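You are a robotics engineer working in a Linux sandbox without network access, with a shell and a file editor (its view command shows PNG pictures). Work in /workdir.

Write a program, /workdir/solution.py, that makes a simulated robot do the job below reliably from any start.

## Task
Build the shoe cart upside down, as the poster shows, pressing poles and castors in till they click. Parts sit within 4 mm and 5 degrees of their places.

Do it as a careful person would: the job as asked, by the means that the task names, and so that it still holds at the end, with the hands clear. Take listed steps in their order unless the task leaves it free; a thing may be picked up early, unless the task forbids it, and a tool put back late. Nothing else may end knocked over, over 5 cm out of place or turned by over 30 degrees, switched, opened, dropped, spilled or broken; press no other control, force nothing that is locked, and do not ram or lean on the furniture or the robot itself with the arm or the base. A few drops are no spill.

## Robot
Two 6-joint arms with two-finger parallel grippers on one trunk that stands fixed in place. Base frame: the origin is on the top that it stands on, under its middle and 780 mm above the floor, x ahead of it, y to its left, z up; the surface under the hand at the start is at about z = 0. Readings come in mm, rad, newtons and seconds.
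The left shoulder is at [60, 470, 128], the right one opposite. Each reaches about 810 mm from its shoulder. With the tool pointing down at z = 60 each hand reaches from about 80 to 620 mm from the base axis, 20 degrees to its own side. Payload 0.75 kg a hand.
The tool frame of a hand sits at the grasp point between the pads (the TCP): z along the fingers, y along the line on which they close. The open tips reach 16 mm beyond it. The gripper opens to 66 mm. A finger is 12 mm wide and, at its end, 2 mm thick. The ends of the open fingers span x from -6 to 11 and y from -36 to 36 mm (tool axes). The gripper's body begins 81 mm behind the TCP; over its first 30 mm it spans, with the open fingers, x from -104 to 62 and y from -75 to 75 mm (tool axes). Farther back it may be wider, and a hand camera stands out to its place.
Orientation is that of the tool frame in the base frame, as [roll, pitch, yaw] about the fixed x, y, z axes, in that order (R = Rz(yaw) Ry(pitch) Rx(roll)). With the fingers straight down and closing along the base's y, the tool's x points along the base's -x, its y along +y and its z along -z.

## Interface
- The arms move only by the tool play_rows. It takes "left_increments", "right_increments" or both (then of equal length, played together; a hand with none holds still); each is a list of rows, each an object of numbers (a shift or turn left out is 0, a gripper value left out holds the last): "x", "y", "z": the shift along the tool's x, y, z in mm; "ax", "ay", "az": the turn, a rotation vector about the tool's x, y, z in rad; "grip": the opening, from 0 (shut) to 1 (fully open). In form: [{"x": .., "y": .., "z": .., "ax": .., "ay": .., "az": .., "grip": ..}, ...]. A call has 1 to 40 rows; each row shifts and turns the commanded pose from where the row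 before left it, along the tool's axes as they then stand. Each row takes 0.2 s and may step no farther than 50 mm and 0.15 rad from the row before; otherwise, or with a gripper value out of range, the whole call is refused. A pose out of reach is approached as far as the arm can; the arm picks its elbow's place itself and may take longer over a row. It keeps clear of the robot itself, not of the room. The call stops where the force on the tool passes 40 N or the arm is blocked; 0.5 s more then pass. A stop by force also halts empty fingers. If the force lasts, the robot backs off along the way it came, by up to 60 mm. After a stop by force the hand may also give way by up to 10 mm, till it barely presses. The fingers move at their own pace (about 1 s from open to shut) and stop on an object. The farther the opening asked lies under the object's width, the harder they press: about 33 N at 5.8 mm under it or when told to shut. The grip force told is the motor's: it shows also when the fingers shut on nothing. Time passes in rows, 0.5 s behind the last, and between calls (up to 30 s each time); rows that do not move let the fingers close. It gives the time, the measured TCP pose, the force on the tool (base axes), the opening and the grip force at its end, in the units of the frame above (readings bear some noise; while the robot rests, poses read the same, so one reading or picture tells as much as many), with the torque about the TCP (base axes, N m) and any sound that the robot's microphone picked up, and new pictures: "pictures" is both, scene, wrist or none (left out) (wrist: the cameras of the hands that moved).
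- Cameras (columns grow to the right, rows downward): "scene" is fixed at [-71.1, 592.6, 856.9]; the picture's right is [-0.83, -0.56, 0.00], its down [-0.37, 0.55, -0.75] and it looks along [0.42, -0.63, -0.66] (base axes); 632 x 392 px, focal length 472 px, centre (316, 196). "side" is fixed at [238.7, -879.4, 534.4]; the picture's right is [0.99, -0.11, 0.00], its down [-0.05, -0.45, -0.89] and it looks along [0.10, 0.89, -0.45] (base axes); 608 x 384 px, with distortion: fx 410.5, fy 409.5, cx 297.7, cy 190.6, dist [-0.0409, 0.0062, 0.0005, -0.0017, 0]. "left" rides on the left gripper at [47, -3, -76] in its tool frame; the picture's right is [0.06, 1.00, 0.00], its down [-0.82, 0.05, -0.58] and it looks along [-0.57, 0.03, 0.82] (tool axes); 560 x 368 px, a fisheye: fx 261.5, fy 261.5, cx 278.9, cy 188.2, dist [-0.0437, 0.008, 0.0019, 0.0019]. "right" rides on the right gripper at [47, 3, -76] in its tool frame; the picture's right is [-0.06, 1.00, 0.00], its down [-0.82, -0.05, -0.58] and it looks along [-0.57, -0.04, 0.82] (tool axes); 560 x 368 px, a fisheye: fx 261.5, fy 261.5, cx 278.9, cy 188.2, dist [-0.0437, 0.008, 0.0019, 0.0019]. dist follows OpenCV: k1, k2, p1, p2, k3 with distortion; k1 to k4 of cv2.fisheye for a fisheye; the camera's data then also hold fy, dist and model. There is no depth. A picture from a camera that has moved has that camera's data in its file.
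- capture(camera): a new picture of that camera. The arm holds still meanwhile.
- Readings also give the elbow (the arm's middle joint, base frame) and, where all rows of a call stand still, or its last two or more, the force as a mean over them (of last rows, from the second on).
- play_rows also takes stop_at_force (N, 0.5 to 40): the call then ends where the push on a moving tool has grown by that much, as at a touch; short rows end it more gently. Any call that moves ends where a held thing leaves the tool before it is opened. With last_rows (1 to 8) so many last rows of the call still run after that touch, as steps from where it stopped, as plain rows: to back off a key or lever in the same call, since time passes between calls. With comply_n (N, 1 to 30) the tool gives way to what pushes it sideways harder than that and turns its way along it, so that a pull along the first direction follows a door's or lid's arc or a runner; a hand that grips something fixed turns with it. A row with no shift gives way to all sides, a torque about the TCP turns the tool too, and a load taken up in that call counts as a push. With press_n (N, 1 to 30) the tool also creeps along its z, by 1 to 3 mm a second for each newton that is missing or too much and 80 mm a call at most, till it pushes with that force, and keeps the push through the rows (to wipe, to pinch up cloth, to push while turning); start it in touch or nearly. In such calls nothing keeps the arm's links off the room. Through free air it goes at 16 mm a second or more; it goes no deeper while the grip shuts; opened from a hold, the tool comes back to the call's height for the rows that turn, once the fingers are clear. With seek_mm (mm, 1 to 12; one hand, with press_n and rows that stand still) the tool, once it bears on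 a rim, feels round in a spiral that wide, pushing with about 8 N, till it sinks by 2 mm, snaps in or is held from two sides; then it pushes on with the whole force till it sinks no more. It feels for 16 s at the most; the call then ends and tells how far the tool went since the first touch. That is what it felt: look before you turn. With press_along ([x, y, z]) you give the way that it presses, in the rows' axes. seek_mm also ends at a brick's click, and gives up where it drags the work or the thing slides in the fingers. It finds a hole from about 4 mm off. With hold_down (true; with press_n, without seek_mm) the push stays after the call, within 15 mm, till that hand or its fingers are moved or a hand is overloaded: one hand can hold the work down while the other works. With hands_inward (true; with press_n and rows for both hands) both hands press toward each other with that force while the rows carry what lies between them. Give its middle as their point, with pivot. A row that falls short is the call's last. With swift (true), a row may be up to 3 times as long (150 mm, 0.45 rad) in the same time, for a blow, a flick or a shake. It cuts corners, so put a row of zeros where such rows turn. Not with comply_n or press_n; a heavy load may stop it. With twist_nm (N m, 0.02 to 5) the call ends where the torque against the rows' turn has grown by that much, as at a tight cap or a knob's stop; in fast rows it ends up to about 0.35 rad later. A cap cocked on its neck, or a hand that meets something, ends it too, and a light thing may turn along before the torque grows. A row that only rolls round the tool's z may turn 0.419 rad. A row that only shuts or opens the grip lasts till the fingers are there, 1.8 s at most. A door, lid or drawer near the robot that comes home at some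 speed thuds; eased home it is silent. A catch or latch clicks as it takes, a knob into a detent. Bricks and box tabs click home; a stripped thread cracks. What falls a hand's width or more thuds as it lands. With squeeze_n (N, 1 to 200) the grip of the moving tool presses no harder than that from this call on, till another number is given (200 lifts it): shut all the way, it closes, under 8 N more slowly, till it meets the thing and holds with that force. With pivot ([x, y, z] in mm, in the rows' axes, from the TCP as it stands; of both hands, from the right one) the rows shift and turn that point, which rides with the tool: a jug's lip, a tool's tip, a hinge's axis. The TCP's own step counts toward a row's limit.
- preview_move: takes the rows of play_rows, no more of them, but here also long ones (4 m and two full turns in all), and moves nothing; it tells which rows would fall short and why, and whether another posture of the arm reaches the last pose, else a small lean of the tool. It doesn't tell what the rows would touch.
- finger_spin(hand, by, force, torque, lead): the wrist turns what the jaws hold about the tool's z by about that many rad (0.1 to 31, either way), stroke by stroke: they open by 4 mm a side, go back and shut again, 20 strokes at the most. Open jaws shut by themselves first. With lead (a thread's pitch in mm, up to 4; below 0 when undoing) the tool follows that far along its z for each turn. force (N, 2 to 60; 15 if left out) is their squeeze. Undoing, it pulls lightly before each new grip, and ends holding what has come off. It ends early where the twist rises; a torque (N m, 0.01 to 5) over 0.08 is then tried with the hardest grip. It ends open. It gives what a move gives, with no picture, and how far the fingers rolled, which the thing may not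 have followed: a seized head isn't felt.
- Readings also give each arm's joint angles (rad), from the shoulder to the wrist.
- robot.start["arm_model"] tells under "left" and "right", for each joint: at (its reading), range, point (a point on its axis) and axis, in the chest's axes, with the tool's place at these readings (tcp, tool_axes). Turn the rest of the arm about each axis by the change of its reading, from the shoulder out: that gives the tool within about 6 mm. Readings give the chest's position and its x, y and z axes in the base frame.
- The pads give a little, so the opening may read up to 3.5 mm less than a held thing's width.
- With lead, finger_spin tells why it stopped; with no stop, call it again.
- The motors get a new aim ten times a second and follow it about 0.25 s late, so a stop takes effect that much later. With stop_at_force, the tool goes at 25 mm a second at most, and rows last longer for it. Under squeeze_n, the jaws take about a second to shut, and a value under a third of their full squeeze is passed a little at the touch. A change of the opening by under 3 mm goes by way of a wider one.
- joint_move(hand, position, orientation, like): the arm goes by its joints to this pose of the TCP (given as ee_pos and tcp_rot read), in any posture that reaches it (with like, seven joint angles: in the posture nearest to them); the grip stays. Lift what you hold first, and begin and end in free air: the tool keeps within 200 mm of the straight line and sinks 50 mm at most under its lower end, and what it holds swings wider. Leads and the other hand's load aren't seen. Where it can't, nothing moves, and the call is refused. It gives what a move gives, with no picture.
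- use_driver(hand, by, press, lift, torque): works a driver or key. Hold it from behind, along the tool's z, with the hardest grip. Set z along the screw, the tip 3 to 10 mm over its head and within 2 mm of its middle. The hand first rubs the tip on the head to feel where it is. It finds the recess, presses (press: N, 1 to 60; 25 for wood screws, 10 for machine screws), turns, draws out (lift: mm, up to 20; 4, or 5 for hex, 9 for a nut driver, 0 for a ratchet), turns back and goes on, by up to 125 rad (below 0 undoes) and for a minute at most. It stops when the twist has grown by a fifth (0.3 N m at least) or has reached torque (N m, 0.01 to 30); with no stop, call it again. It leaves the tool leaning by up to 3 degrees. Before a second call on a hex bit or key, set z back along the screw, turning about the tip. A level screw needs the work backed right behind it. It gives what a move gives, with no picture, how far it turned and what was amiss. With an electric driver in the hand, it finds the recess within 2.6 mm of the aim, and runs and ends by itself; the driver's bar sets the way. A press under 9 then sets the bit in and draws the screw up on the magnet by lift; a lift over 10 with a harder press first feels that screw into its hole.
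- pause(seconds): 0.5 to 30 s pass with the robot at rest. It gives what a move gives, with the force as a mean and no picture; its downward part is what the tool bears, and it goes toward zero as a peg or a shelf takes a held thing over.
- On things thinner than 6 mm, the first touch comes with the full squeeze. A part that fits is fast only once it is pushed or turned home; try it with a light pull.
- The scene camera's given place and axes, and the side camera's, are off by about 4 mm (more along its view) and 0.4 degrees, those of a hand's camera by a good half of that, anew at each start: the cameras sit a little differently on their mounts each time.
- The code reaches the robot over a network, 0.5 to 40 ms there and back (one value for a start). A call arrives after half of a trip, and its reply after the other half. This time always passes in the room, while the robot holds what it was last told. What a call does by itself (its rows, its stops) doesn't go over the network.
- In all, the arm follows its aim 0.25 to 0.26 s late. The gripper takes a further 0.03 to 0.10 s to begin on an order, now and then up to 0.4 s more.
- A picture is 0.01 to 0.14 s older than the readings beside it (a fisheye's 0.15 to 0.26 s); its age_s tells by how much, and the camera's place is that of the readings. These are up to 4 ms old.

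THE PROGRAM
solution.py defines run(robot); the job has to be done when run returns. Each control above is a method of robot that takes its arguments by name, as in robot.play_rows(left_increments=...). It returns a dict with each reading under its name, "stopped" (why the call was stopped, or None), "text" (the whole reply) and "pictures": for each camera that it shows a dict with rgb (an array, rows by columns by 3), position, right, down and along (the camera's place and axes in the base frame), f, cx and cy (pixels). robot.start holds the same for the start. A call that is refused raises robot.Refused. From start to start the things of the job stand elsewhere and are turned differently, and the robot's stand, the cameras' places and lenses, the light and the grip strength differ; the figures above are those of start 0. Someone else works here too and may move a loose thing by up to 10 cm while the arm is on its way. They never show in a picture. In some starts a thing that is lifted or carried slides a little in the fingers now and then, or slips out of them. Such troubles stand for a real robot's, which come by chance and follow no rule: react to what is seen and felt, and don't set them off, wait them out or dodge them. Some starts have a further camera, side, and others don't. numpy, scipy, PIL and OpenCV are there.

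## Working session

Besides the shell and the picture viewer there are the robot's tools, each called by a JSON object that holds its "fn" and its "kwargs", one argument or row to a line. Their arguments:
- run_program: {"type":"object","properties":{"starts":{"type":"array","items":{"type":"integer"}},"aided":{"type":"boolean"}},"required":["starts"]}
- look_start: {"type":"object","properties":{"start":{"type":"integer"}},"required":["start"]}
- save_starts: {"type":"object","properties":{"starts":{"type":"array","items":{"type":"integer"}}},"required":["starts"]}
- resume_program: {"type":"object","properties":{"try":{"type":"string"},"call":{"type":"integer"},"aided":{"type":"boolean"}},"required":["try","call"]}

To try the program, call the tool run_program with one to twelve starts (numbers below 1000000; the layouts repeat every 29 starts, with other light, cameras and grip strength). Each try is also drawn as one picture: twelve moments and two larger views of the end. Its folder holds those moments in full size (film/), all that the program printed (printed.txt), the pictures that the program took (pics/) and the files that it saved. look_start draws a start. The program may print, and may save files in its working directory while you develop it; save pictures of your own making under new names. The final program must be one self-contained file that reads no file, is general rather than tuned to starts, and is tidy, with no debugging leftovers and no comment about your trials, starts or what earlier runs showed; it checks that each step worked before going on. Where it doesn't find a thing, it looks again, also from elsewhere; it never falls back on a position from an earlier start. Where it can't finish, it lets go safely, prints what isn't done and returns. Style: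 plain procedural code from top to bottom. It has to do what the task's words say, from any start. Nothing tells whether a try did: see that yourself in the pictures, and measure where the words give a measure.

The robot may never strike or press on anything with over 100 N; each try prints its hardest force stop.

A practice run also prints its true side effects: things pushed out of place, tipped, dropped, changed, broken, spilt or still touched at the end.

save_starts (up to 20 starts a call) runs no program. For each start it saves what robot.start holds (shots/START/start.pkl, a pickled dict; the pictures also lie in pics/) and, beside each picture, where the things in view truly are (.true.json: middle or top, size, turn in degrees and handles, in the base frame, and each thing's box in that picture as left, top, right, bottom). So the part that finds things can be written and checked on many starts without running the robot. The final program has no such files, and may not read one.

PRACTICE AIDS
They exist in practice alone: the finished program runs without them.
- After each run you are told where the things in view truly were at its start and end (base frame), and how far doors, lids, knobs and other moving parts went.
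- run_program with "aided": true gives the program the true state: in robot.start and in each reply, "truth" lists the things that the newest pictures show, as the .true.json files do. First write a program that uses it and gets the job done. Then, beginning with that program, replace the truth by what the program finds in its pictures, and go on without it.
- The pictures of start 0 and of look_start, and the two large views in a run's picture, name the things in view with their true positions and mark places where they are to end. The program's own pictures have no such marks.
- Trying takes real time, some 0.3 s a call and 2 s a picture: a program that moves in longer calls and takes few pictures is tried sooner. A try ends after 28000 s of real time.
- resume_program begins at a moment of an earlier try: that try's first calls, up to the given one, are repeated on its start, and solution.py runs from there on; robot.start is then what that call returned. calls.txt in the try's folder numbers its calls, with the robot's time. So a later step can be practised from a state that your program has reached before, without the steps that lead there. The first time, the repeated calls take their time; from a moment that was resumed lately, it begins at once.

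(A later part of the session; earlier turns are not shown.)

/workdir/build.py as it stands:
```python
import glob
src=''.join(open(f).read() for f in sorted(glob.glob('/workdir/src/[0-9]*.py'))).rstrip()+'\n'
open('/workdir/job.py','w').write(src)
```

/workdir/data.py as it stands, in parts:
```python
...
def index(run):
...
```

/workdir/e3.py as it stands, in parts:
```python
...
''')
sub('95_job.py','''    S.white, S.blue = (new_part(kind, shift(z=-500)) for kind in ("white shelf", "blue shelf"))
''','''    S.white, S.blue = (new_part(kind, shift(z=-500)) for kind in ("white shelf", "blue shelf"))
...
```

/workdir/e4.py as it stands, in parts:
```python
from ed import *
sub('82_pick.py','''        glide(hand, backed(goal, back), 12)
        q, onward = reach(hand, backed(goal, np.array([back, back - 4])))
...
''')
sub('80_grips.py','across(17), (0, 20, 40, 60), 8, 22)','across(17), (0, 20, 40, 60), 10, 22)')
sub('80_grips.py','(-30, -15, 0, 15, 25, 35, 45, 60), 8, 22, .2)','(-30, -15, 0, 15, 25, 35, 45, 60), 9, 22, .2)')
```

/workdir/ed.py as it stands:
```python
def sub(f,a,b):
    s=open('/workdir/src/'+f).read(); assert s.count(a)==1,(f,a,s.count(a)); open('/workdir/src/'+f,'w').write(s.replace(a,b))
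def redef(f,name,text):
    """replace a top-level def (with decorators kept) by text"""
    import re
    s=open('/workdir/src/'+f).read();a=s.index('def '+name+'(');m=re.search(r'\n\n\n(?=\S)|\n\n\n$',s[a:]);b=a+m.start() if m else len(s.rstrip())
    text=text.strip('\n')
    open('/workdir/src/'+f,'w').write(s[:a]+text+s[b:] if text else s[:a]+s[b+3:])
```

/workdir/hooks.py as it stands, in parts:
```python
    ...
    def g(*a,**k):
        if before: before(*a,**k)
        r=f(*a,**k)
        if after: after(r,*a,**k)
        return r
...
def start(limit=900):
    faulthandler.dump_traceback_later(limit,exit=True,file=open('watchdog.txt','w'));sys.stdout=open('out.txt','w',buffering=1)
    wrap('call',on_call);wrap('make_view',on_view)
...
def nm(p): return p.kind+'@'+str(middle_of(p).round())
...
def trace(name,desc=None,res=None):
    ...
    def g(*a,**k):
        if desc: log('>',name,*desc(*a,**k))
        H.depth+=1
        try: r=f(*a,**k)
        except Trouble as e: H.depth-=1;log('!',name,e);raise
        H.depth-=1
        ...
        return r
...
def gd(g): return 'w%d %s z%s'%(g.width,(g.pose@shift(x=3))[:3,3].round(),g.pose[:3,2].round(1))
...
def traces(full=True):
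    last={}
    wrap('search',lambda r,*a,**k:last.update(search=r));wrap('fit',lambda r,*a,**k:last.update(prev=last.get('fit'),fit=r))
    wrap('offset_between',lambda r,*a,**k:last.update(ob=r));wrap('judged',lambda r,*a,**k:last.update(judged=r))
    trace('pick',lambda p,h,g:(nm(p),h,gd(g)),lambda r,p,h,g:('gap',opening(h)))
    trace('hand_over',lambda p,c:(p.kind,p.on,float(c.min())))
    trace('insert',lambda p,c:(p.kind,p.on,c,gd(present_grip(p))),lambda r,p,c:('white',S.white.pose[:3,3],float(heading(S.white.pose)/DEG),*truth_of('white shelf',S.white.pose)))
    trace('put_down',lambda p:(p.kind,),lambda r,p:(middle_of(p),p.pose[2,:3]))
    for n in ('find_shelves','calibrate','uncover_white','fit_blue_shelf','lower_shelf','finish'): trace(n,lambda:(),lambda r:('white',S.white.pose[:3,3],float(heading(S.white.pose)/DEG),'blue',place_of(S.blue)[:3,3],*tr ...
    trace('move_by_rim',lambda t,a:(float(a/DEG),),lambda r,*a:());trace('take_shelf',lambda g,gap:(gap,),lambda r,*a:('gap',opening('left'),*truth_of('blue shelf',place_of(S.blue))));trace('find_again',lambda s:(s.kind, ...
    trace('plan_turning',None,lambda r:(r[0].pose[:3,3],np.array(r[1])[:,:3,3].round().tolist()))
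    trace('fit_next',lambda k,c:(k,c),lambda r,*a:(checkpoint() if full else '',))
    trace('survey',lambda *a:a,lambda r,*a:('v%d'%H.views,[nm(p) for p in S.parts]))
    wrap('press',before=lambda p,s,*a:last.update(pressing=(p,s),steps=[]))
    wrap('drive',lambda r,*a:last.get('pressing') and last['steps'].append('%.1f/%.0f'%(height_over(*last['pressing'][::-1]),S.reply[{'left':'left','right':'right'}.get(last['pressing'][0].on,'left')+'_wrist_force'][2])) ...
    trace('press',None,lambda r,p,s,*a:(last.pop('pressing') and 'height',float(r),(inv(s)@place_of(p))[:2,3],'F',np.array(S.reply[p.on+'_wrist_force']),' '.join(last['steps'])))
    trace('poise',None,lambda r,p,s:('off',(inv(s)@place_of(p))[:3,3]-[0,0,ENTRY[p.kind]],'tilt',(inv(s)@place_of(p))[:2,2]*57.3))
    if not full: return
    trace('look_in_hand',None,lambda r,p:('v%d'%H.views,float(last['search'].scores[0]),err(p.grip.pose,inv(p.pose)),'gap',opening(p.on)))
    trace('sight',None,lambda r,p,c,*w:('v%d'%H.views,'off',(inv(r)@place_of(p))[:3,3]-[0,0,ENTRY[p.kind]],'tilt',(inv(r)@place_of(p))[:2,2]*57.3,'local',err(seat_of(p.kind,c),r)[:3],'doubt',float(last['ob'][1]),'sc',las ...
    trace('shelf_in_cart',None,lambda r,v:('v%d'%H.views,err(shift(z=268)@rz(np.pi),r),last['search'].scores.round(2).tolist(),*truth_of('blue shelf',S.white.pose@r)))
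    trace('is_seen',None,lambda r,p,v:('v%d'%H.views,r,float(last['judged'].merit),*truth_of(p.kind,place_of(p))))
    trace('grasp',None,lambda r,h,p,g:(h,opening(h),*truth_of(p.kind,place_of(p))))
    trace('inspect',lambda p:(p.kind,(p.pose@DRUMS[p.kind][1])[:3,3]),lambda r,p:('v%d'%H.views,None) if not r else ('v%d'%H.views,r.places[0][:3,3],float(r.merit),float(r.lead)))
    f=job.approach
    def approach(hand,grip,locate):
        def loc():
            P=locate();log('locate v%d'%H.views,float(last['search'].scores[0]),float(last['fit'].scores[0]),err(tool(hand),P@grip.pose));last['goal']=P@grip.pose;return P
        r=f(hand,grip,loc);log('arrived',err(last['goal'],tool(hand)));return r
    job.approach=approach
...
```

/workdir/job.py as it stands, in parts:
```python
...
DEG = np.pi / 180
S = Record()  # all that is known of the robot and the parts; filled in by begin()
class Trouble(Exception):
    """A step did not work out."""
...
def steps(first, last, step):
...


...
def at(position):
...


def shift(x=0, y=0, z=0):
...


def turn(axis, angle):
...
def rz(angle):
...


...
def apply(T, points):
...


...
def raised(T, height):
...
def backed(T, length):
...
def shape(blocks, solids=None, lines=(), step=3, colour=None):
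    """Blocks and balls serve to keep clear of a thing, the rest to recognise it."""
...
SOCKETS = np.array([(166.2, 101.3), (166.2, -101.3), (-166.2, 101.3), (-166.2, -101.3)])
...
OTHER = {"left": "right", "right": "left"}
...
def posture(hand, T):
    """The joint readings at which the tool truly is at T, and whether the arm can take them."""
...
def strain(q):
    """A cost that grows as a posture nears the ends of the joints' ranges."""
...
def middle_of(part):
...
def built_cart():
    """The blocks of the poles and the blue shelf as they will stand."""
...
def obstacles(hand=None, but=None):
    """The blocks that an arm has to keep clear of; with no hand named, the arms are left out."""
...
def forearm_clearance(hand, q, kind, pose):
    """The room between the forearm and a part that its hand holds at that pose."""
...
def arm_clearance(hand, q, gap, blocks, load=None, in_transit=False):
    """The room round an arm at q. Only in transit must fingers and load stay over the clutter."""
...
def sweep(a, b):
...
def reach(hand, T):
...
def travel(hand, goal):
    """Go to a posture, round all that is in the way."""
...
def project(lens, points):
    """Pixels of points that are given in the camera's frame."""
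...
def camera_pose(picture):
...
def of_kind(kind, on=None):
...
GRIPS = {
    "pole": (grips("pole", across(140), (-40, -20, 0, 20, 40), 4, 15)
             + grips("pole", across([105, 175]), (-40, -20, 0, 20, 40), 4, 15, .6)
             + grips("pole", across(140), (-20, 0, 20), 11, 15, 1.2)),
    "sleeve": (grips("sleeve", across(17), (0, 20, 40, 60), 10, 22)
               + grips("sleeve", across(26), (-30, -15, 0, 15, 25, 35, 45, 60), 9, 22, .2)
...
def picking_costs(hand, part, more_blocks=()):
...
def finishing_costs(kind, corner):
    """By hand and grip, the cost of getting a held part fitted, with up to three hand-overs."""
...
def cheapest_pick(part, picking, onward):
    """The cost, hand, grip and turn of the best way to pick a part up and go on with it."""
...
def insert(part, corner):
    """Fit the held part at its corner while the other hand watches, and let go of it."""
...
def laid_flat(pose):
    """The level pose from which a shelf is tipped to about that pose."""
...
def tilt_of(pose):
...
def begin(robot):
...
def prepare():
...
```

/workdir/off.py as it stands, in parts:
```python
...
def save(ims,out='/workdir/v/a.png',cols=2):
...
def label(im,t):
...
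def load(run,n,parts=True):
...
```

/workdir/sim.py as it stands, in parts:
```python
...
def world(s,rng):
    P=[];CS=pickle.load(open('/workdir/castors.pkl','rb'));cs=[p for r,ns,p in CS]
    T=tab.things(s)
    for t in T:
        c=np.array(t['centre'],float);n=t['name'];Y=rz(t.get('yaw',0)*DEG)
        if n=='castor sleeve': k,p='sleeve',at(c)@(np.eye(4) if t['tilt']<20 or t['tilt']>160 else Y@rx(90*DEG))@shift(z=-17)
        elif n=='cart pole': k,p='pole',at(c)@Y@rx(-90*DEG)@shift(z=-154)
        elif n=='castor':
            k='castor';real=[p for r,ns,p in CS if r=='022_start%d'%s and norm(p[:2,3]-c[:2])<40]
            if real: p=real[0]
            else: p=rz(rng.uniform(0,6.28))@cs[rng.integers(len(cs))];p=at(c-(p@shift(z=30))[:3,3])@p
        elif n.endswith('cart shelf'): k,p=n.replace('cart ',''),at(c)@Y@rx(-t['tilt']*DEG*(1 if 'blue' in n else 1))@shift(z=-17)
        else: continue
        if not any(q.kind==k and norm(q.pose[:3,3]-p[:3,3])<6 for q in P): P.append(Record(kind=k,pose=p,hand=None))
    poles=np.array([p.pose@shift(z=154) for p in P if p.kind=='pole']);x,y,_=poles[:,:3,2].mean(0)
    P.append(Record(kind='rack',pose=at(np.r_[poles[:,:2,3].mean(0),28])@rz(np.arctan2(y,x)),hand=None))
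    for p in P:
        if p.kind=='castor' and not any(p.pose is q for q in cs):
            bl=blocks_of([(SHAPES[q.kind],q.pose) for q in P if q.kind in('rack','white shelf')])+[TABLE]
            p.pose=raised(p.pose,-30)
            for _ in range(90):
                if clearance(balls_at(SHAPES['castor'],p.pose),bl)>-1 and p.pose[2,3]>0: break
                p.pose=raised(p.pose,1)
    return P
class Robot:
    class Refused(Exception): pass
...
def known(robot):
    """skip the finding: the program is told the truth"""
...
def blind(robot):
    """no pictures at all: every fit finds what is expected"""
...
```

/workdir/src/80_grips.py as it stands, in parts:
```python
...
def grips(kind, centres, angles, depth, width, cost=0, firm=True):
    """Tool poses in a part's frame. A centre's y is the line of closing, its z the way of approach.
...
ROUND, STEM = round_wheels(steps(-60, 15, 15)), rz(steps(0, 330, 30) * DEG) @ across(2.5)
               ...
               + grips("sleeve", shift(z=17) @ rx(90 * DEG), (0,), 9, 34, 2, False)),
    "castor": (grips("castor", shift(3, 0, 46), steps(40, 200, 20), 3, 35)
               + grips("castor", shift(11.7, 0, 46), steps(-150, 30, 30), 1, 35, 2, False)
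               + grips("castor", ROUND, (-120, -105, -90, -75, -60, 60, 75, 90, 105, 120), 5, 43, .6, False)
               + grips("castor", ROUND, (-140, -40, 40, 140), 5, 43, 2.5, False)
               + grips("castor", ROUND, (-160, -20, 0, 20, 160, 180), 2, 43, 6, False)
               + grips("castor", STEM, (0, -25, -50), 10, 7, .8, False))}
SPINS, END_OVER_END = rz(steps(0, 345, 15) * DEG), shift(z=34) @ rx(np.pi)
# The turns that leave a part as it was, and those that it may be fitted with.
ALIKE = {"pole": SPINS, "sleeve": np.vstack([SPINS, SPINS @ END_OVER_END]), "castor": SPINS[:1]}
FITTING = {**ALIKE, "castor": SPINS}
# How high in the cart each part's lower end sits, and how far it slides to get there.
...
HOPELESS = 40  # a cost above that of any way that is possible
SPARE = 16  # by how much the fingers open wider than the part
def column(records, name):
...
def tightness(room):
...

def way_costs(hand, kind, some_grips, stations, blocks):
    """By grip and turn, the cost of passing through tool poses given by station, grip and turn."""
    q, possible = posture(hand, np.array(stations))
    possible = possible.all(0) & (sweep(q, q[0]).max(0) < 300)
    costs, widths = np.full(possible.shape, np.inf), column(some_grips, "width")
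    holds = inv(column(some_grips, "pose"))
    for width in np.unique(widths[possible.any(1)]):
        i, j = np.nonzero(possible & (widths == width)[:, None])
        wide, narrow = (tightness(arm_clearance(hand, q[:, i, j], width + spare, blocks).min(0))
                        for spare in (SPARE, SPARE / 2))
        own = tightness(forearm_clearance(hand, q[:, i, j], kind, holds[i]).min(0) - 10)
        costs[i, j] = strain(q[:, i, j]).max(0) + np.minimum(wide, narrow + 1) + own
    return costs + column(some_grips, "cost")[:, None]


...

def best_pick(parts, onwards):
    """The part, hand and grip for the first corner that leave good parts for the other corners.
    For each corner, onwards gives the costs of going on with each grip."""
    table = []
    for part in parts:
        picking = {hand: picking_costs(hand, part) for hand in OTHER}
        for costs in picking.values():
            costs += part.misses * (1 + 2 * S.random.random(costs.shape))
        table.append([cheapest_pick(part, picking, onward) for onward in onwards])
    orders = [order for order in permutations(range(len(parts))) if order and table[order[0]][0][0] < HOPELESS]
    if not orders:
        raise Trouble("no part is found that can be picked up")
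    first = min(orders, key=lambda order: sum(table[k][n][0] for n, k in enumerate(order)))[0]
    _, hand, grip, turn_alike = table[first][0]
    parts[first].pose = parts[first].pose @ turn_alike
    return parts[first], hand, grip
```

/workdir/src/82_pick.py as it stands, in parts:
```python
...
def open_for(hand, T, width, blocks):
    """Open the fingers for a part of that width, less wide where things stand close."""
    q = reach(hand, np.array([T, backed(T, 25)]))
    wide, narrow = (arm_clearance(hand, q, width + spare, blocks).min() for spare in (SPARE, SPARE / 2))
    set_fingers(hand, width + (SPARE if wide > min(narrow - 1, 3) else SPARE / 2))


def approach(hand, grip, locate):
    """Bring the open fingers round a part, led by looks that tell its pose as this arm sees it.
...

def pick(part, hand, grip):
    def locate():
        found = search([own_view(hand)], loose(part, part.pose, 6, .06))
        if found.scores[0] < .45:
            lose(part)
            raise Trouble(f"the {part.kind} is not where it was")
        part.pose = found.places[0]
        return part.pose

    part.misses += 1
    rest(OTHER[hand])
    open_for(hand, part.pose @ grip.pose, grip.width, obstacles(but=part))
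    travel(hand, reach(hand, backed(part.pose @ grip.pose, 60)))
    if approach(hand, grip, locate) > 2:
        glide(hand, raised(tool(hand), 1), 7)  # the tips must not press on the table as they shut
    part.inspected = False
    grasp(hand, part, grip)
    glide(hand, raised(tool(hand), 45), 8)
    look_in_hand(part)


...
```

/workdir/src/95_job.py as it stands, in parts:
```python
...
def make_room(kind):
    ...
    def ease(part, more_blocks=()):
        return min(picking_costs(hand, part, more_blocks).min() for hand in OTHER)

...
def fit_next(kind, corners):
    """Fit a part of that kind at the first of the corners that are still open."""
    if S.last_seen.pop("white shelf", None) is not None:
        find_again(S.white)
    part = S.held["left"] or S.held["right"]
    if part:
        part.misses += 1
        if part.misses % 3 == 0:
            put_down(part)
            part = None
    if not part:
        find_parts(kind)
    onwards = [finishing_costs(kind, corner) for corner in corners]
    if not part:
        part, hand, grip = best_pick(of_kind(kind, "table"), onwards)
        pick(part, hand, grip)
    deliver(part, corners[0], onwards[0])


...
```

```bash
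cd /workdir && python - <<'EOF'
s=open('sim.py').read()
a=s.index("            k='castor';real=");b=s.index("        elif n.endswith('cart shelf')")
s=s[:a]+"            k='castor';p=min(pickle.load(open('/workdir/layouts2.pkl','rb'))[s%29],key=lambda K:norm((K@shift(11.7,0,22))[:3,3]-c))\n"+s[b:]
a=s.index("    for p in P:\n        if p.kind=='castor' and not any");b=s.index("    return P\nclass Robot")
s=s[:a]+s[b:]
open('sim.py','w').write(s)
EOF
cat > t75.py <<'EOF'
import sim,sys
from job import *
np.set_printoptions(suppress=True,linewidth=200,precision=1)
def built(s):
    robot=sim.Robot(s,render=False,errors=0);sim.known(robot);sim.blind(robot);begin(robot);sim.job.prepare()
    for p,(x,y) in zip(of_kind('pole'),SOCKETS): p.on,p.pose='cart',shift(x,y,8)
    S.blue.on,S.blue.pose='cart',shift(z=268)
    return robot
if __name__=='__main__':
  for s in map(int,sys.argv[1:]):
    built(s)
    for p,(x,y) in zip(of_kind('sleeve'),SOCKETS): p.on,p.pose='cart',shift(x,y,302)
    on=[finishing_costs('castor',c) for c in range(4)];out=[]
    for p in of_kind('castor'):
        pk={h:picking_costs(h,p) for h in OTHER};r=[cheapest_pick(p,pk,o) for o in on]
        out.append('%s t%d pick %.1f: '%(middle_of(p).round(),tilt_of(p.pose)/DEG,min(c.min() for c in pk.values()))+' '.join('%.0f%s%d'%(c,h[0],g.width) for c,h,g,_ in r))
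    print(s,'fit',[' '.join('%.1f'%o[h].min() for h in OTHER) for o in on]);print('   '+'\n   '.join(out),flush=True)
EOF
(python t75.py $(seq 0 14) > o5.txt &  python t75.py $(seq 15 28) > o6.txt; wait); cat o5.txt o6.txt
```

```text
0 fit ['0.0 2.5', '2.5 0.0', '0.0 0.0', '0.0 0.0']
   [ 171. -188.   22.] t86 pick 2.6: 7r7 9r43 7r7 7r7
   [ 259. -173.   54.] t4 pick 0.0: 4r43 2r35 2r35 1r35
   [ 441. -170.   54.] t45 pick 0.0: 10r35 0r35 0r35 0r35
   [ 590. -213.   28.] t51 pick 0.1: 9r35 6r35 6r35 0r35
1 fit ['0.0 2.5', '2.5 0.0', '0.0 0.0', '0.0 0.0']
   [ 259. -173.   54.] t4 pick 0.0: 4r43 2r35 2r35 1r35
   [ 484. -228.   26.] t90 pick 1.5: 5r7 9r7 4r7 5r7
   [ 514. -173.   54.] t4 pick 0.0: 6r43 2r35 2r35 0r35
   [ 646. -161.   33.] t119 pick 0.9: 6r7 7r7 4r7 6r7
2 fit ['0.0 2.5', '2.5 0.0', '0.0 0.0', '0.0 0.0']
   [ 259. -173.   54.] t4 pick 0.0: 4r43 2r35 2r35 1r35
   [ 344. -173.   54.] t4 pick 0.0: 4r43 6r35 4r43 1r35
   [ 472. -169.   54.] t45 pick 0.0: 10r35 6r35 6r35 0r35
   [ 538. -208.   36.] t51 pick 3.4: 13r35 9r35 9r35 4r35
3 fit ['0.0 2.5', '2.5 0.0', '0.0 0.0', '0.0 0.0']
   [ 193. -112.   18.] t90 pick 1.3: 4r7 10l43 4r7 4r7
   [ 275. -153.   48.] t17 pick 0.0: 9r35 6r35 6r35 1r35
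   [ 274. -217.   36.] t51 pick inf: 40l35 40l35 40l35 40l35
   [ 445. -242.   26.] t90 pick 1.0: 5r7 8r7 5r7 5r7
4 fit ['0.0 2.5', '2.6 0.1', '0.0 0.5', '0.0 0.0']
   [ 157. -100.   28.] t52 pick 0.0: 10r35 1r35 6r35 0r35
   [ 487. -133.   36.] t51 pick 0.0: 10r35 1r35 6r35 0r35
   [522. -22.  21.] t97 pick 2.2: 6r7 9r7 5r7 5r7
   [596. -23.  18.] t90 pick 3.0: 7r7 10r7 6r7 6r7
5 fit ['0.0 2.5', '2.5 0.0', '0.0 0.0', '0.0 0.0']
   [ 257. -104.   53.] t2 pick 0.6: 5r43 7r43 5r43 5r43
   [ 342. -105.   53.] t2 pick 0.6: 5r43 7r43 5r43 5r43
   [440. -87.  49.] t18 pick 0.0: 6r43 6r35 6r43 6r35
   [ 581. -103.   28.] t51 pick inf: 40l35 40l35 40l35 40l35
6 fit ['0.0 2.5', '2.5 0.0', '0.0 0.0', '0.0 0.0']
   [ 259. -173.   54.] t4 pick 0.0: 4r43 2r35 2r35 1r35
   [ 344. -173.   54.] t4 pick 0.0: 4r43 6r35 4r43 1r35
   [ 429. -173.   54.] t4 pick 0.0: 5r43 6r35 5r43 0r35
   [ 681. -126.   30.] t58 pick inf: 40l35 40l35 40l35 40l35
7 fit ['0.0 2.5', '2.5 0.0', '0.0 0.0', '0.0 0.0']
   [ 212. -196.   22.] t92 pick 0.8: 4r7 4l7 4r7 4l7
   [288. -98.  23.] t88 pick 1.9: 6r7 9r7 6r7 6r7
   [ 490. -214.   36.] t51 pick 0.0: 10r35 0r35 0r35 0r35
   [ 628. -276.   28.] t51 pick 0.4: 10r35 6r35 6r35 3r35
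8 fit ['0.0 2.5', '2.5 0.0', '0.0 0.0', '0.0 0.0']
   [ 157. -168.   33.] t119 pick 0.0: 0l35 0r35 0r35 0r35
   [ 258. -167.   54.] t4 pick 0.0: 4r43 3r35 2r35 1r35
   [ 343. -167.   54.] t4 pick 0.0: 4r43 6r35 4r43 1r35
   [ 588. -198.   28.] t51 pick 0.1: 10r35 6r35 6r35 0r35
9 fit ['0.0 2.5', '2.5 0.0', '0.0 0.0', '0.0 0.0']
   [ 277. -210.   47.] t24 pick 0.0: 8r43 2r35 1r35 0r35
   [ 344. -173.   54.] t4 pick 0.0: 4r43 6r35 4r43 1r35
   [ 464. -226.   36.] t51 pick 0.5: 10r35 2r35 2r35 1r35
   [ 621. -216.   28.] t51 pick 0.2: 11r35 1r35 1r35 1r35
10 fit ['0.0 2.5', '2.5 0.0', '0.0 0.0', '0.0 0.0']
   [ 294. -173.   54.] t4 pick 0.0: 4r43 6r35 4r43 0r35
   [ 379. -173.   54.] t4 pick 0.0: 6r43 6r35 6r35 0r35
   [ 397. -234.   36.] t50 pick 3.0: 12r35 4r35 4r35 4r35
   [ 461. -150.   47.] t16 pick 2.0: 11r35 8r43 8r43 2r35
11 fit ['0.0 2.5', '2.5 0.0', '0.0 0.0', '0.0 0.0']
   [ 259. -173.   54.] t4 pick 0.0: 4r43 2r35 2r35 1r35
   [ 344. -173.   54.] t4 pick 0.0: 4r43 6r35 4r43 0r35
   [ 413. -155.   23.] t97 pick inf: 40l35 40l35 40l35 40l35
   [ 514. -173.   54.] t4 pick 0.0: 6r43 3r35 2r35 0r35
12 fit ['0.0 2.5', '2.5 0.0', '0.0 0.0', '0.0 0.0']
   [ 205. -153.   53.] t2 pick 0.0: 5r43 6r35 2r35 0r35
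   [ 290. -148.   53.] t2 pick 0.6: 5r43 7r43 5r43 5r43
   [ 541. -161.   18.] t90 pick 1.2: 4r7 9r7 4r7 4r7
   [ 602. -148.   28.] t50 pick 0.4: 11r35 1r35 1r35 1r35
13 fit ['0.0 2.5', '2.5 0.0', '0.0 0.0', '0.0 0.0']
   [ 142. -213.   28.] t51 pick 0.3: 10r35 6r35 6r35 1r35
   [ 209. -173.   54.] t4 pick 0.0: 4r43 2r35 2r35 0r35
   [ 373. -157.   23.] t98 pick inf: 40l35 40l35 40l35 40l35
   [ 560. -192.   28.] t51 pick 0.1: 10r35 1r35 1r35 1r35
14 fit ['0.0 2.5', '2.5 0.0', '0.0 0.0', '0.0 0.0']
   [ 259. -173.   54.] t4 pick 0.0: 4r43 2r35 2r35 1r35
   [ 382. -181.   29.] t78 pick 5.6: 12r43 12r43 12r43 12r43
   [ 518. -213.   36.] t51 pick 4.3: 15r35 5r35 5r35 5r35
   [ 570. -247.   31.] t48 pick 2.8: 13r35 3r35 3r35 3r35
15 fit ['0.0 2.5', '2.5 0.0', '0.0 0.0', '0.0 0.0']
   [ 257. -166.   54.] t4 pick 0.0: 4r43 2r35 2r35 1r35
   [ 388. -122.   32.] t70 pick 3.9: 14r43 11r43 11r43 11r43
   [ 512. -168.   54.] t4 pick 0.0: 6r43 2r35 2r35 0r35
   [ 594. -195.   28.] t51 pick 1.3: 11r35 3r35 2r35 2r35
16 fit ['0.0 2.5', '2.5 0.0', '0.0 0.0', '0.0 0.0']
   [ 276. -141.   49.] t18 pick 0.0: 7r43 6r35 6r35 2r35
   [ 271. -214.   36.] t50 pick 0.5: 10r35 4r35 3r35 1r35
   [ 377. -160.   29.] t86 pick 5.5: 15r43 12r43 12r43 11r43
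   [ 604. -147.   28.] t51 pick 0.1: 10r35 0r35 0r35 0r35
17 fit ['0.0 2.5', '2.5 0.0', '0.0 0.0', '0.0 0.0']
   [ 135. -152.   20.] t90 pick 0.8: 5r7 8r7 5r7 5r7
   [ 294. -123.   54.] t4 pick 0.0: 4r43 6r35 5r43 1r35
   [ 425. -103.   48.] t18 pick 0.0: 6r43 6r35 6r35 3r35
   [576. -57.  28.] t51 pick 0.5: 11r35 6r35 6r35 6r35
18 fit ['0.0 2.5', '2.5 0.0', '0.0 0.0', '0.0 0.0']
   [ 210. -167.   33.] t42 pick 0.0: 9r35 6r35 6r35 0r35
   [ 344. -123.   54.] t4 pick 0.0: 4r43 6r35 4r43 0r35
   [ 571. -242.   33.] t41 pick 0.0: 9r35 6r35 6r35 2r35
   [598.   1.  28.] t51 pick inf: 40l35 40l35 40l35 40l35
19 fit ['0.0 2.5', '2.5 0.0', '0.0 0.0', '0.0 0.0']
   [ 247. -226.   36.] t51 pick 0.0: 10r35 2r35 2r35 0r35
   [ 344. -173.   54.] t4 pick 0.0: 4r43 6r35 4r43 0r35
   [ 447. -218.   26.] t90 pick 0.8: 5r7 8r7 4r7 5r7
   [ 674. -185.   30.] t58 pick 0.3: 11r35 6r35 6r7 6r35
20 fit ['0.0 2.5', '2.5 0.0', '0.0 0.0', '0.0 0.0']
   [ 183. -203.   28.] t51 pick 0.0: 10r35 2r35 1r35 0r35
   [ 259. -173.   54.] t4 pick 0.0: 4r43 2r35 2r35 1r35
   [ 336. -229.   36.] t51 pick 0.0: 10r35 2r35 1r35 0r35
   [ 628. -247.   28.] t51 pick 0.3: 9r35 6r35 6r35 2r35
21 fit ['0.0 2.5', '2.6 0.1', '0.0 0.6', '0.0 0.0']
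   [207. -12.  21.] t99 pick 0.9: 5r7 5l7 4r7 4r7
   [329. -66.  54.] t4 pick 0.0: 4l35 6r35 4l35 1r35
   [450. -41.  48.] t18 pick 0.1: 7r43 6r35 7r35 6r35
   [607. -54.  18.] t90 pick 1.6: 5r7 8r7 4r7 4r7
22 fit ['0.0 2.5', '2.5 0.0', '0.0 0.0', '0.0 0.0']
   [ 207. -130.   54.] t7 pick 0.6: 6r43 7r43 6r43 6r43
   [ 290. -133.   54.] t4 pick 0.6: 4r43 7r43 5r43 4r35
   [ 384. -118.   49.] t18 pick 0.0: 7r43 6r35 6r35 3r35
   [ 562. -139.   18.] t90 pick 0.8: 5r7 7r7 4r7 5r7
23 fit ['0.0 2.5', '2.5 0.0', '0.0 0.0', '0.0 0.0']
   [ 160. -166.   18.] t90 pick 0.8: 5r7 5l7 4r7 4l7
   [ 336. -158.   54.] t4 pick 0.6: 5r43 7r43 5r43 2r35
   [ 371. -212.   36.] t51 pick 2.8: 13r35 9r35 9r35 9r35
   [ 546. -202.   36.] t52 pick 0.1: 10r35 2r35 1r35 1r35
24 fit ['0.0 2.5', '2.5 0.0', '0.0 0.0', '0.0 0.0']
   [ 288. -101.   48.] t17 pick 0.0: 6r43 6r35 6r35 6r35
   [ 370. -173.   36.] t51 pick 0.5: 10r35 1r35 1r35 1r35
   [405. -68.  23.] t97 pick 4.3: 8r7 11r7 7r7 8r7
   [ 488. -172.   26.] t90 pick 1.6: 5r7 9r7 4r7 5r7
25 fit ['0.0 2.5', '2.5 0.0', '0.0 0.0', '0.0 0.0']
   [ 172. -138.   18.] t90 pick 0.8: 4r7 8r7 4r7 4r7
   [ 470. -194.   26.] t90 pick 0.8: 5r7 8r7 5r7 5r7
   [ 588. -175.   28.] t51 pick 0.1: 10r35 0r35 1r35 0r35
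   [ 734. -131.   26.] t177 pick inf: 40l35 40l35 40l35 40l35
26 fit ['0.0 2.5', '2.5 0.0', '0.0 0.0', '0.0 0.0']
   [163. -81.  31.] t62 pick 0.6: 11r35 1r35 1r35 1r35
   [292. -96.  21.] t95 pick inf: 40l35 40l35 40l35 40l35
   [ 426. -181.   36.] t51 pick 0.0: 10r35 0r35 0r35 0r35
   [433. -68.  18.] t90 pick 7.2: 12r43 16r43 12r43 12r43
27 fit ['0.0 2.5', '2.5 0.0', '0.0 0.0', '0.0 0.0']
   [ 140. -313.   18.] t90 pick 1.1: 5r7 8r7 4r7 5r7
   [ 259. -173.   54.] t4 pick 0.0: 4r43 2r35 2r35 1r35
   [ 429. -173.   54.] t4 pick 0.0: 5r43 3r35 2r35 0r35
   [ 595. -216.   28.] t51 pick 0.1: 9r35 6r35 6r35 0r35
28 fit ['0.0 2.5', '2.5 0.0', '0.0 0.0', '0.0 0.0']
   [ 260. -173.   54.] t4 pick 0.0: 4r43 2r35 2r35 1r35
   [ 345. -174.   54.] t4 pick 0.0: 4r43 6r35 4r43 0r35
   [ 430. -174.   54.] t4 pick 0.0: 5r43 6r35 5r43 0r35
   [ 568. -196.   18.] t90 pick inf: 40l35 40l35 40l35 40l35
```

```bash
cd /workdir && cat > t76.py <<'EOF'
import sim,sys
from job import *
np.set_printoptions(suppress=True,linewidth=200,precision=1)
for s in map(int,sys.argv[1:]):
    robot=sim.Robot(s,render=False,errors=0);sim.known(robot);sim.blind(robot);begin(robot);sim.job.prepare()
    if s in(4,21): S.blue.pose=laid_flat(S.white.pose) @ shift(-15, 252)
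    allp=list(S.parts)
    def ease(p,more=()):
        c={h:picking_costs(h,p,more) for h in OTHER};h=min(c,key=lambda h:c[h].min());i=c[h].min(1).argmin();return '%.1f%s%d'%(c[h].min(),h[0],GRIPS[p.kind][i].width)
    for p in of_kind('castor')+of_kind('sleeve'):
        S.parts=list(allp);a=ease(p)
        S.parts=[q for q in allp if q.kind!='pole' and not(p.kind=='castor' and q.kind=='sleeve')];b=ease(p,built_cart())
        S.parts=[q for q in S.parts if q.kind!=p.kind or q is p];c=ease(p,built_cart());d=ease(p)
        if float(c[:3])>4 or c[:3]=='inf': print(s,p.kind,middle_of(p).round(),'t%d'%(tilt_of(p.pose)/DEG),'start',a,'built',b,'built alone',c,'unbuilt alone',d,flush=True)
EOF
(python t76.py $(seq 0 14) > o5.txt &  python t76.py $(seq 15 28) > o6.txt; wait); cat o5.txt o6.txt
```

```text
3 sleeve [600. -51.  17.] t0 start 0.7r22 built infl22 built alone infl22 unbuilt alone 0.4r22
5 castor [ 581. -103.   28.] t51 start infl35 built infl35 built alone infl35 unbuilt alone infl35
6 castor [ 681. -126.   30.] t58 start 1.1r35 built infl35 built alone infl35 unbuilt alone 1.1r35
8 sleeve [606. -77.  17.] t0 start 0.4r22 built infl22 built alone infl22 unbuilt alone 0.4r22
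11 castor [ 413. -155.   23.] t97 start 0.9r7 built infl35 built alone infl35 unbuilt alone 0.9r7
13 castor [ 373. -157.   23.] t98 start 0.8r7 built infl35 built alone infl35 unbuilt alone 0.8r7
13 sleeve [549. -52.  17.] t0 start 0.1r22 built infl22 built alone infl22 unbuilt alone 0.1r22
14 castor [ 518. -213.   36.] t51 start 4.3r35 built 4.3r35 built alone 4.3r35 unbuilt alone 4.3r35
16 castor [ 377. -160.   29.] t86 start 5.4r43 built 5.5r43 built alone 4.7r43 unbuilt alone 4.7r43
16 sleeve [ 198. -106.   11.] t90 start 3.0r34 built 4.8r34 built alone 4.8r34 unbuilt alone 3.0r34
18 castor [598.   1.  28.] t51 start infl35 built infl35 built alone infl35 unbuilt alone infl35
21 sleeve [591.  84.  17.] t0 start 0.4l22 built infl22 built alone infl22 unbuilt alone 0.4l22
24 castor [405. -68.  23.] t97 start 4.3r7 built 4.3r7 built alone 4.3r7 unbuilt alone 4.3r7
25 castor [ 734. -131.   26.] t177 start infl35 built infl35 built alone infl35 unbuilt alone infl35
26 castor [292. -96.  21.] t95 start 0.8r7 built infl35 built alone infl35 unbuilt alone 0.8r7
26 castor [433. -68.  18.] t90 start 4.0l43 built 7.2r43 built alone 5.0r43 unbuilt alone 4.0l43
28 castor [ 568. -196.   18.] t90 start 1.5r7 built infl35 built alone infl35 unbuilt alone 1.5r7
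28 sleeve [ 219. -123.   11.] t90 start 0.6r22 built 4.6r22 built alone 4.6r22 unbuilt alone 0.6r22
```

```bash
cd /workdir && python - <<'EOF'
import cv2,numpy as np,glob,json,sys
sys.path.insert(0,'.')
from off import *
ims=[]
for s,pt in ((5,(581,-103,20)),(6,(681,-126,20)),(11,(420,-145,20)),(13,(380,-145,20)),(18,(598,1,20)),(25,(724,-127,20)),(26,(300,-85,20)),(28,(580,-190,20)),(14,(390,-190,20)),(16,(365,-150,20)),(24,(400,-80,20)),(26,(445,-70,20))):
    st=pickle.load(open(f'shots/{s}/start.pkl','rb'));best=None
    for c,p in st['pictures'].items():
        L=apply(inv(camera_pose(p)),[pt])[0];x,y=project(p,L);H,W=p['rgb'].shape[:2]
        if L[2]>0 and 10<x<W-10 and 10<y<H-10 and (best is None or p['f']/norm(L)>best[0]): best=(p['f']/norm(L),c,p,x,y)
    k,c,p,x,y=best;h=int(110*k);im=np.pad(p['rgb'],((h,h),(h,h),(0,0)))[int(y):int(y)+2*h,int(x):int(x)+2*h]
    ims.append(label(cv2.resize(im,(400,400),interpolation=cv2.INTER_CUBIC),f'{s} {c}'))
save(ims,cols=4)
EOF
```

```text
(no output)
```

View /workdir/v/a.png

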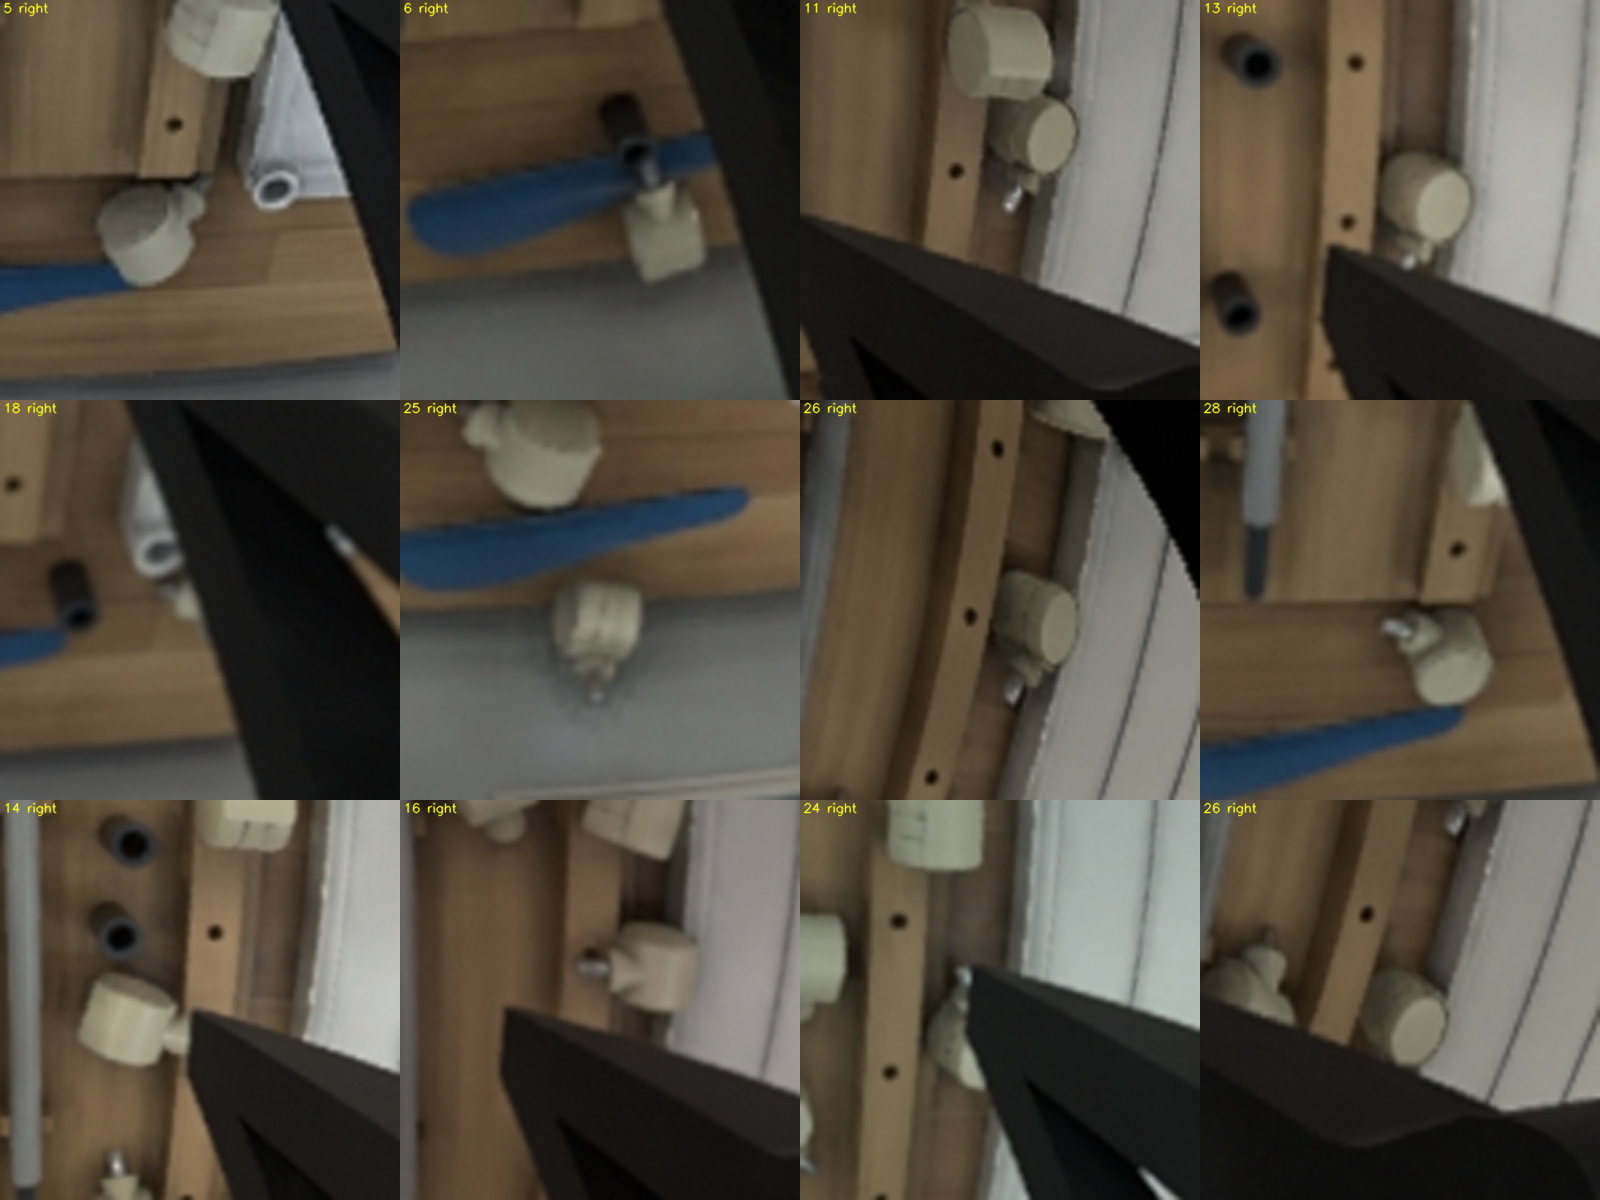

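```bash
cd /workdir && python - <<'EOF'
from ed import *
s=open('src/80_grips.py').read()
a=s.index('    "castor": (grips');b=s.index('SPINS, END_OVER_END')
s=s[:a]+'''    "castor": (grips("castor", shift(3, 0, 46), steps(40, 200, 20), 3, 35)
               + grips("castor", shift(11.7, 0, 46), steps(-150, 30, 20), 5, 35, 1.5, False)
               + grips("castor", shift(11.7, 0, 46), steps(0, 340, 20), 15, 35, 2, False)
               + grips("castor", shift(11.7, 0, 46), steps(80, 220, 20), 23, 35, 3.5, False)
               + grips("castor", ROUND, (-120, -105, -90, -75, -60, 60, 75, 90, 105, 120), 5, 43, .6, False)
               + grips("castor", ROUND, (-140, -40, 40, 140), 5, 43, 2.5, False)
               + grips("castor", ROUND, (-160, -20, 0, 20, 160, 180), 2, 43, 6, False)
               + grips("castor", STEM, (0, -25, -50), 10, 7, .8, False)
               + grips("castor", STEM, (-15, -30), 14, 7, 3, False))}
'''+s[b:]
open('src/80_grips.py','w').write(s)
redef('80_grips.py','way_costs','''
def way_costs(hand, kind, some_grips, stations, blocks, wider=0):
    """By grip and turn, the cost of passing through tool poses given by station, grip and turn."""
    q, possible = posture(hand, np.array(stations))
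    possible = possible.all(0) & (sweep(q, q[0]).max(0) < 300)
    costs, widths = np.full(possible.shape, np.inf), column(some_grips, "width")[:, None] + wider
    holds = inv(column(some_grips, "pose"))
    for width in np.unique(widths[possible.any(1)]):
        i, j = np.nonzero(possible & (widths == width))
        if len(i):
            wide, narrow = (arm_clearance(hand, q[:, i, j], min(width + spare, 66), blocks).min(0)
                            for spare in (SPARE, SPARE / 2))
            own = tightness(forearm_clearance(hand, q[:, i, j], kind, holds[i]).min(0) - 10)
            costs[i, j] = strain(q[:, i, j]).max(0) + np.minimum(tightness(wide), tightness(narrow) + 1) + own
    return costs + column(some_grips, "cost")[:, None]
''')
redef('80_grips.py','picking_costs','''
def picking_ways(hand, part, more_blocks=(), slants=(0,)):
    """The costs of picking a part up, by grip and turn; the turns, and how much wider the fingers
    must open for each. Where no grip fits, they come at a slant and turn the part as they shut."""
    middle, slants = at(middle_of(part)), np.repeat(slants, len(ALIKE[part.kind])) * DEG
    alike = np.resize(ALIKE[part.kind], (len(slants), 4, 4))
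    turns, wider = inv(part.pose) @ middle @ rz(slants) @ inv(middle) @ part.pose @ alike, (40 * abs(slants)).round()
    T = part.pose @ turns @ column(GRIPS[part.kind], "pose")[:, None]
    costs = way_costs(hand, part.kind, GRIPS[part.kind], [T, backed(T, 25), backed(T, 60), raised(T, 45)],
                      [*obstacles(but=part), *more_blocks], wider)
    if costs.min() > 5 and part.kind == "castor" and not slants.any():
        return picking_ways(hand, part, more_blocks, (0, -13, 13, -26, 26))
    return Record(costs=costs + .5 * (1 + T[..., 2, 2]) + wider / 4, turns=turns, wider=wider)
''')
redef('80_grips.py','cheapest_pick','''
def cheapest_pick(part, ways, onward):
    """The best way to pick a part up and go on with it: its cost, hand and grip, and the hand's aim."""
    hand = min(OTHER, key=lambda hand: (ways[hand].costs + onward[hand][:, None]).min())
    costs = ways[hand].costs + onward[hand][:, None]
    i, j = np.unravel_index(costs.argmin(), costs.shape)
    grip = GRIPS[part.kind][i]
    aim = Record(pose=ways[hand].turns[j] @ grip.pose, width=grip.width + ways[hand].wider[j])
    return min(costs.min(), HOPELESS), hand, grip, aim
''')
redef('80_grips.py','best_pick','''
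def best_pick(parts, onwards):
    """The part, hand, grip and aim for the first corner that leave good parts for the other corners.
    For each corner, onwards gives the costs of going on with each grip."""
    table = []
    for part in parts:
        ways = {hand: picking_ways(hand, part) for hand in OTHER}
        for way in ways.values():
            way.costs += part.misses * (1 + 2 * S.random.random(way.costs.shape))
        table.append([cheapest_pick(part, ways, onward) for onward in onwards])
    orders = [order for order in permutations(range(len(parts))) if order and table[order[0]][0][0] < HOPELESS]
    if not orders:
        raise Trouble("no part is found that can be picked up")
    first = min(orders, key=lambda order: sum(table[k][n][0] for n, k in enumerate(order)))[0]
    return parts[first], *table[first][0][1:]
''')
sub('82_pick.py','def pick(part, hand, grip):','def pick(part, hand, grip, aim):')
sub('82_pick.py','''    open_for(hand, part.pose @ grip.pose, grip.width, obstacles(but=part))
    travel(hand, reach(hand, backed(part.pose @ grip.pose, 60)))
    if approach(hand, grip, locate) > 2:''','''    open_for(hand, part.pose @ aim.pose, aim.width, obstacles(but=part))
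    travel(hand, reach(hand, backed(part.pose @ aim.pose, 60)))
    if approach(hand, aim, locate) > 2:''')
sub('82_pick.py','arm_clearance(hand, q, width + spare, blocks).min() for','arm_clearance(hand, q, min(width + spare, 66), blocks).min() for')
sub('95_job.py','picking_costs(hand, part, more_blocks).min()','picking_ways(hand, part, more_blocks).costs.min()')
sub('95_job.py','''        part, hand, grip = best_pick(of_kind(kind, "table"), onwards)
        pick(part, hand, grip)
''','''        part, *way = best_pick(of_kind(kind, "table"), onwards)
        pick(part, *way)
''')
s=open('t76.py').read()
s=s.replace("c={h:picking_costs(h,p,more) for h in OTHER};h=min(c,key=lambda h:c[h].min());i=c[h].min(1).argmin();return '%.1f%s%d'%(c[h].min(),h[0],GRIPS[p.kind][i].width)","w={h:picking_ways(h,p,more) for h in OTHER};c,h,g,aim=cheapest_pick(p,w,{h:np.zeros(len(GRIPS[p.kind])) for h in OTHER});return '%.1f%s%d+%d/%.1f'%(c,h[0],g.width,aim.width-g.width,g.cost)")
s=s.replace("if float(c[:3])>4 or c[:3]=='inf'","if float(c[:3])>4")
open('t76.py','w').write(s)
s=open('hooks.py').read()
s=s.replace("trace('pick',lambda p,h,g:(nm(p),h,gd(g)),lambda r,p,h,g:","trace('pick',lambda p,h,g,aim:(nm(p),'tilt %d'%(tilt_of(p.pose)/DEG),h,gd(g),'cost',float(g.cost),'wider',float(aim.width-g.width)),lambda r,p,h,g,aim:")
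open('hooks.py','w').write(s)
EOF
python build.py; time (python t76.py 3 5 6 11 13 14 16 > o5.txt &  python t76.py 18 24 25 26 28 > o6.txt; wait); cat o5.txt o6.txt
```

```text
3 sleeve [600. -51.  17.] t0 start 0.7r22+0/0.2 built 40.0l22+0/0.0 built alone 40.0l22+0/0.0 unbuilt alone 0.4r22+0/0.2
5 castor [ 581. -103.   28.] t51 start 10.2r35+18/3.5 built 10.0r35+18/2.0 built alone 10.0r35+18/2.0 unbuilt alone 10.0r35+18/2.0
6 castor [ 681. -126.   30.] t58 start 1.1r35+0/0.0 built 5.4r35+18/0.0 built alone 5.4r35+18/0.0 unbuilt alone 1.1r35+0/0.0
13 sleeve [549. -52.  17.] t0 start 0.1r22+0/0.0 built 40.0l22+0/0.0 built alone 40.0l22+0/0.0 unbuilt alone 0.1r22+0/0.0
16 castor [ 377. -160.   29.] t86 start 5.1r7+9/0.8 built 5.3r7+9/0.8 built alone 4.7r43+0/2.5 unbuilt alone 4.7r43+0/2.5
16 sleeve [ 198. -106.   11.] t90 start 3.0r34+0/2.0 built 4.8r34+0/2.0 built alone 4.8r34+0/2.0 unbuilt alone 3.0r34+0/2.0
18 castor [598.   1.  28.] t51 start 5.6l35+9/0.0 built 40.0l35+0/0.0 built alone 40.0l35+0/0.0 unbuilt alone 5.6l35+9/0.0
24 castor [405. -68.  23.] t97 start 4.3r7+0/0.8 built 4.3r7+0/0.8 built alone 4.3r7+0/0.8 unbuilt alone 4.3r7+0/0.8
25 castor [ 734. -131.   26.] t177 start 9.0r7+9/3.0 built 9.4r7+9/3.0 built alone 9.4r7+9/3.0 unbuilt alone 9.0r7+9/3.0
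26 castor [433. -68.  18.] t90 start 4.0l43+0/2.5 built 5.5r7+9/0.8 built alone 5.0r43+0/2.5 unbuilt alone 4.0l43+0/2.5
28 castor [ 568. -196.   18.] t90 start 1.5r7+0/0.8 built 40.0l35+0/0.0 built alone 40.0l35+0/0.0 unbuilt alone 1.5r7+0/0.8
28 sleeve [ 219. -123.   11.] t90 start 0.6r22+0/0.0 built 4.6r22+0/0.2 built alone 4.6r22+0/0.2 unbuilt alone 0.6r22+0/0.0
real	0m37.657s
user	1m1.844s
sys	0m1.864s
```

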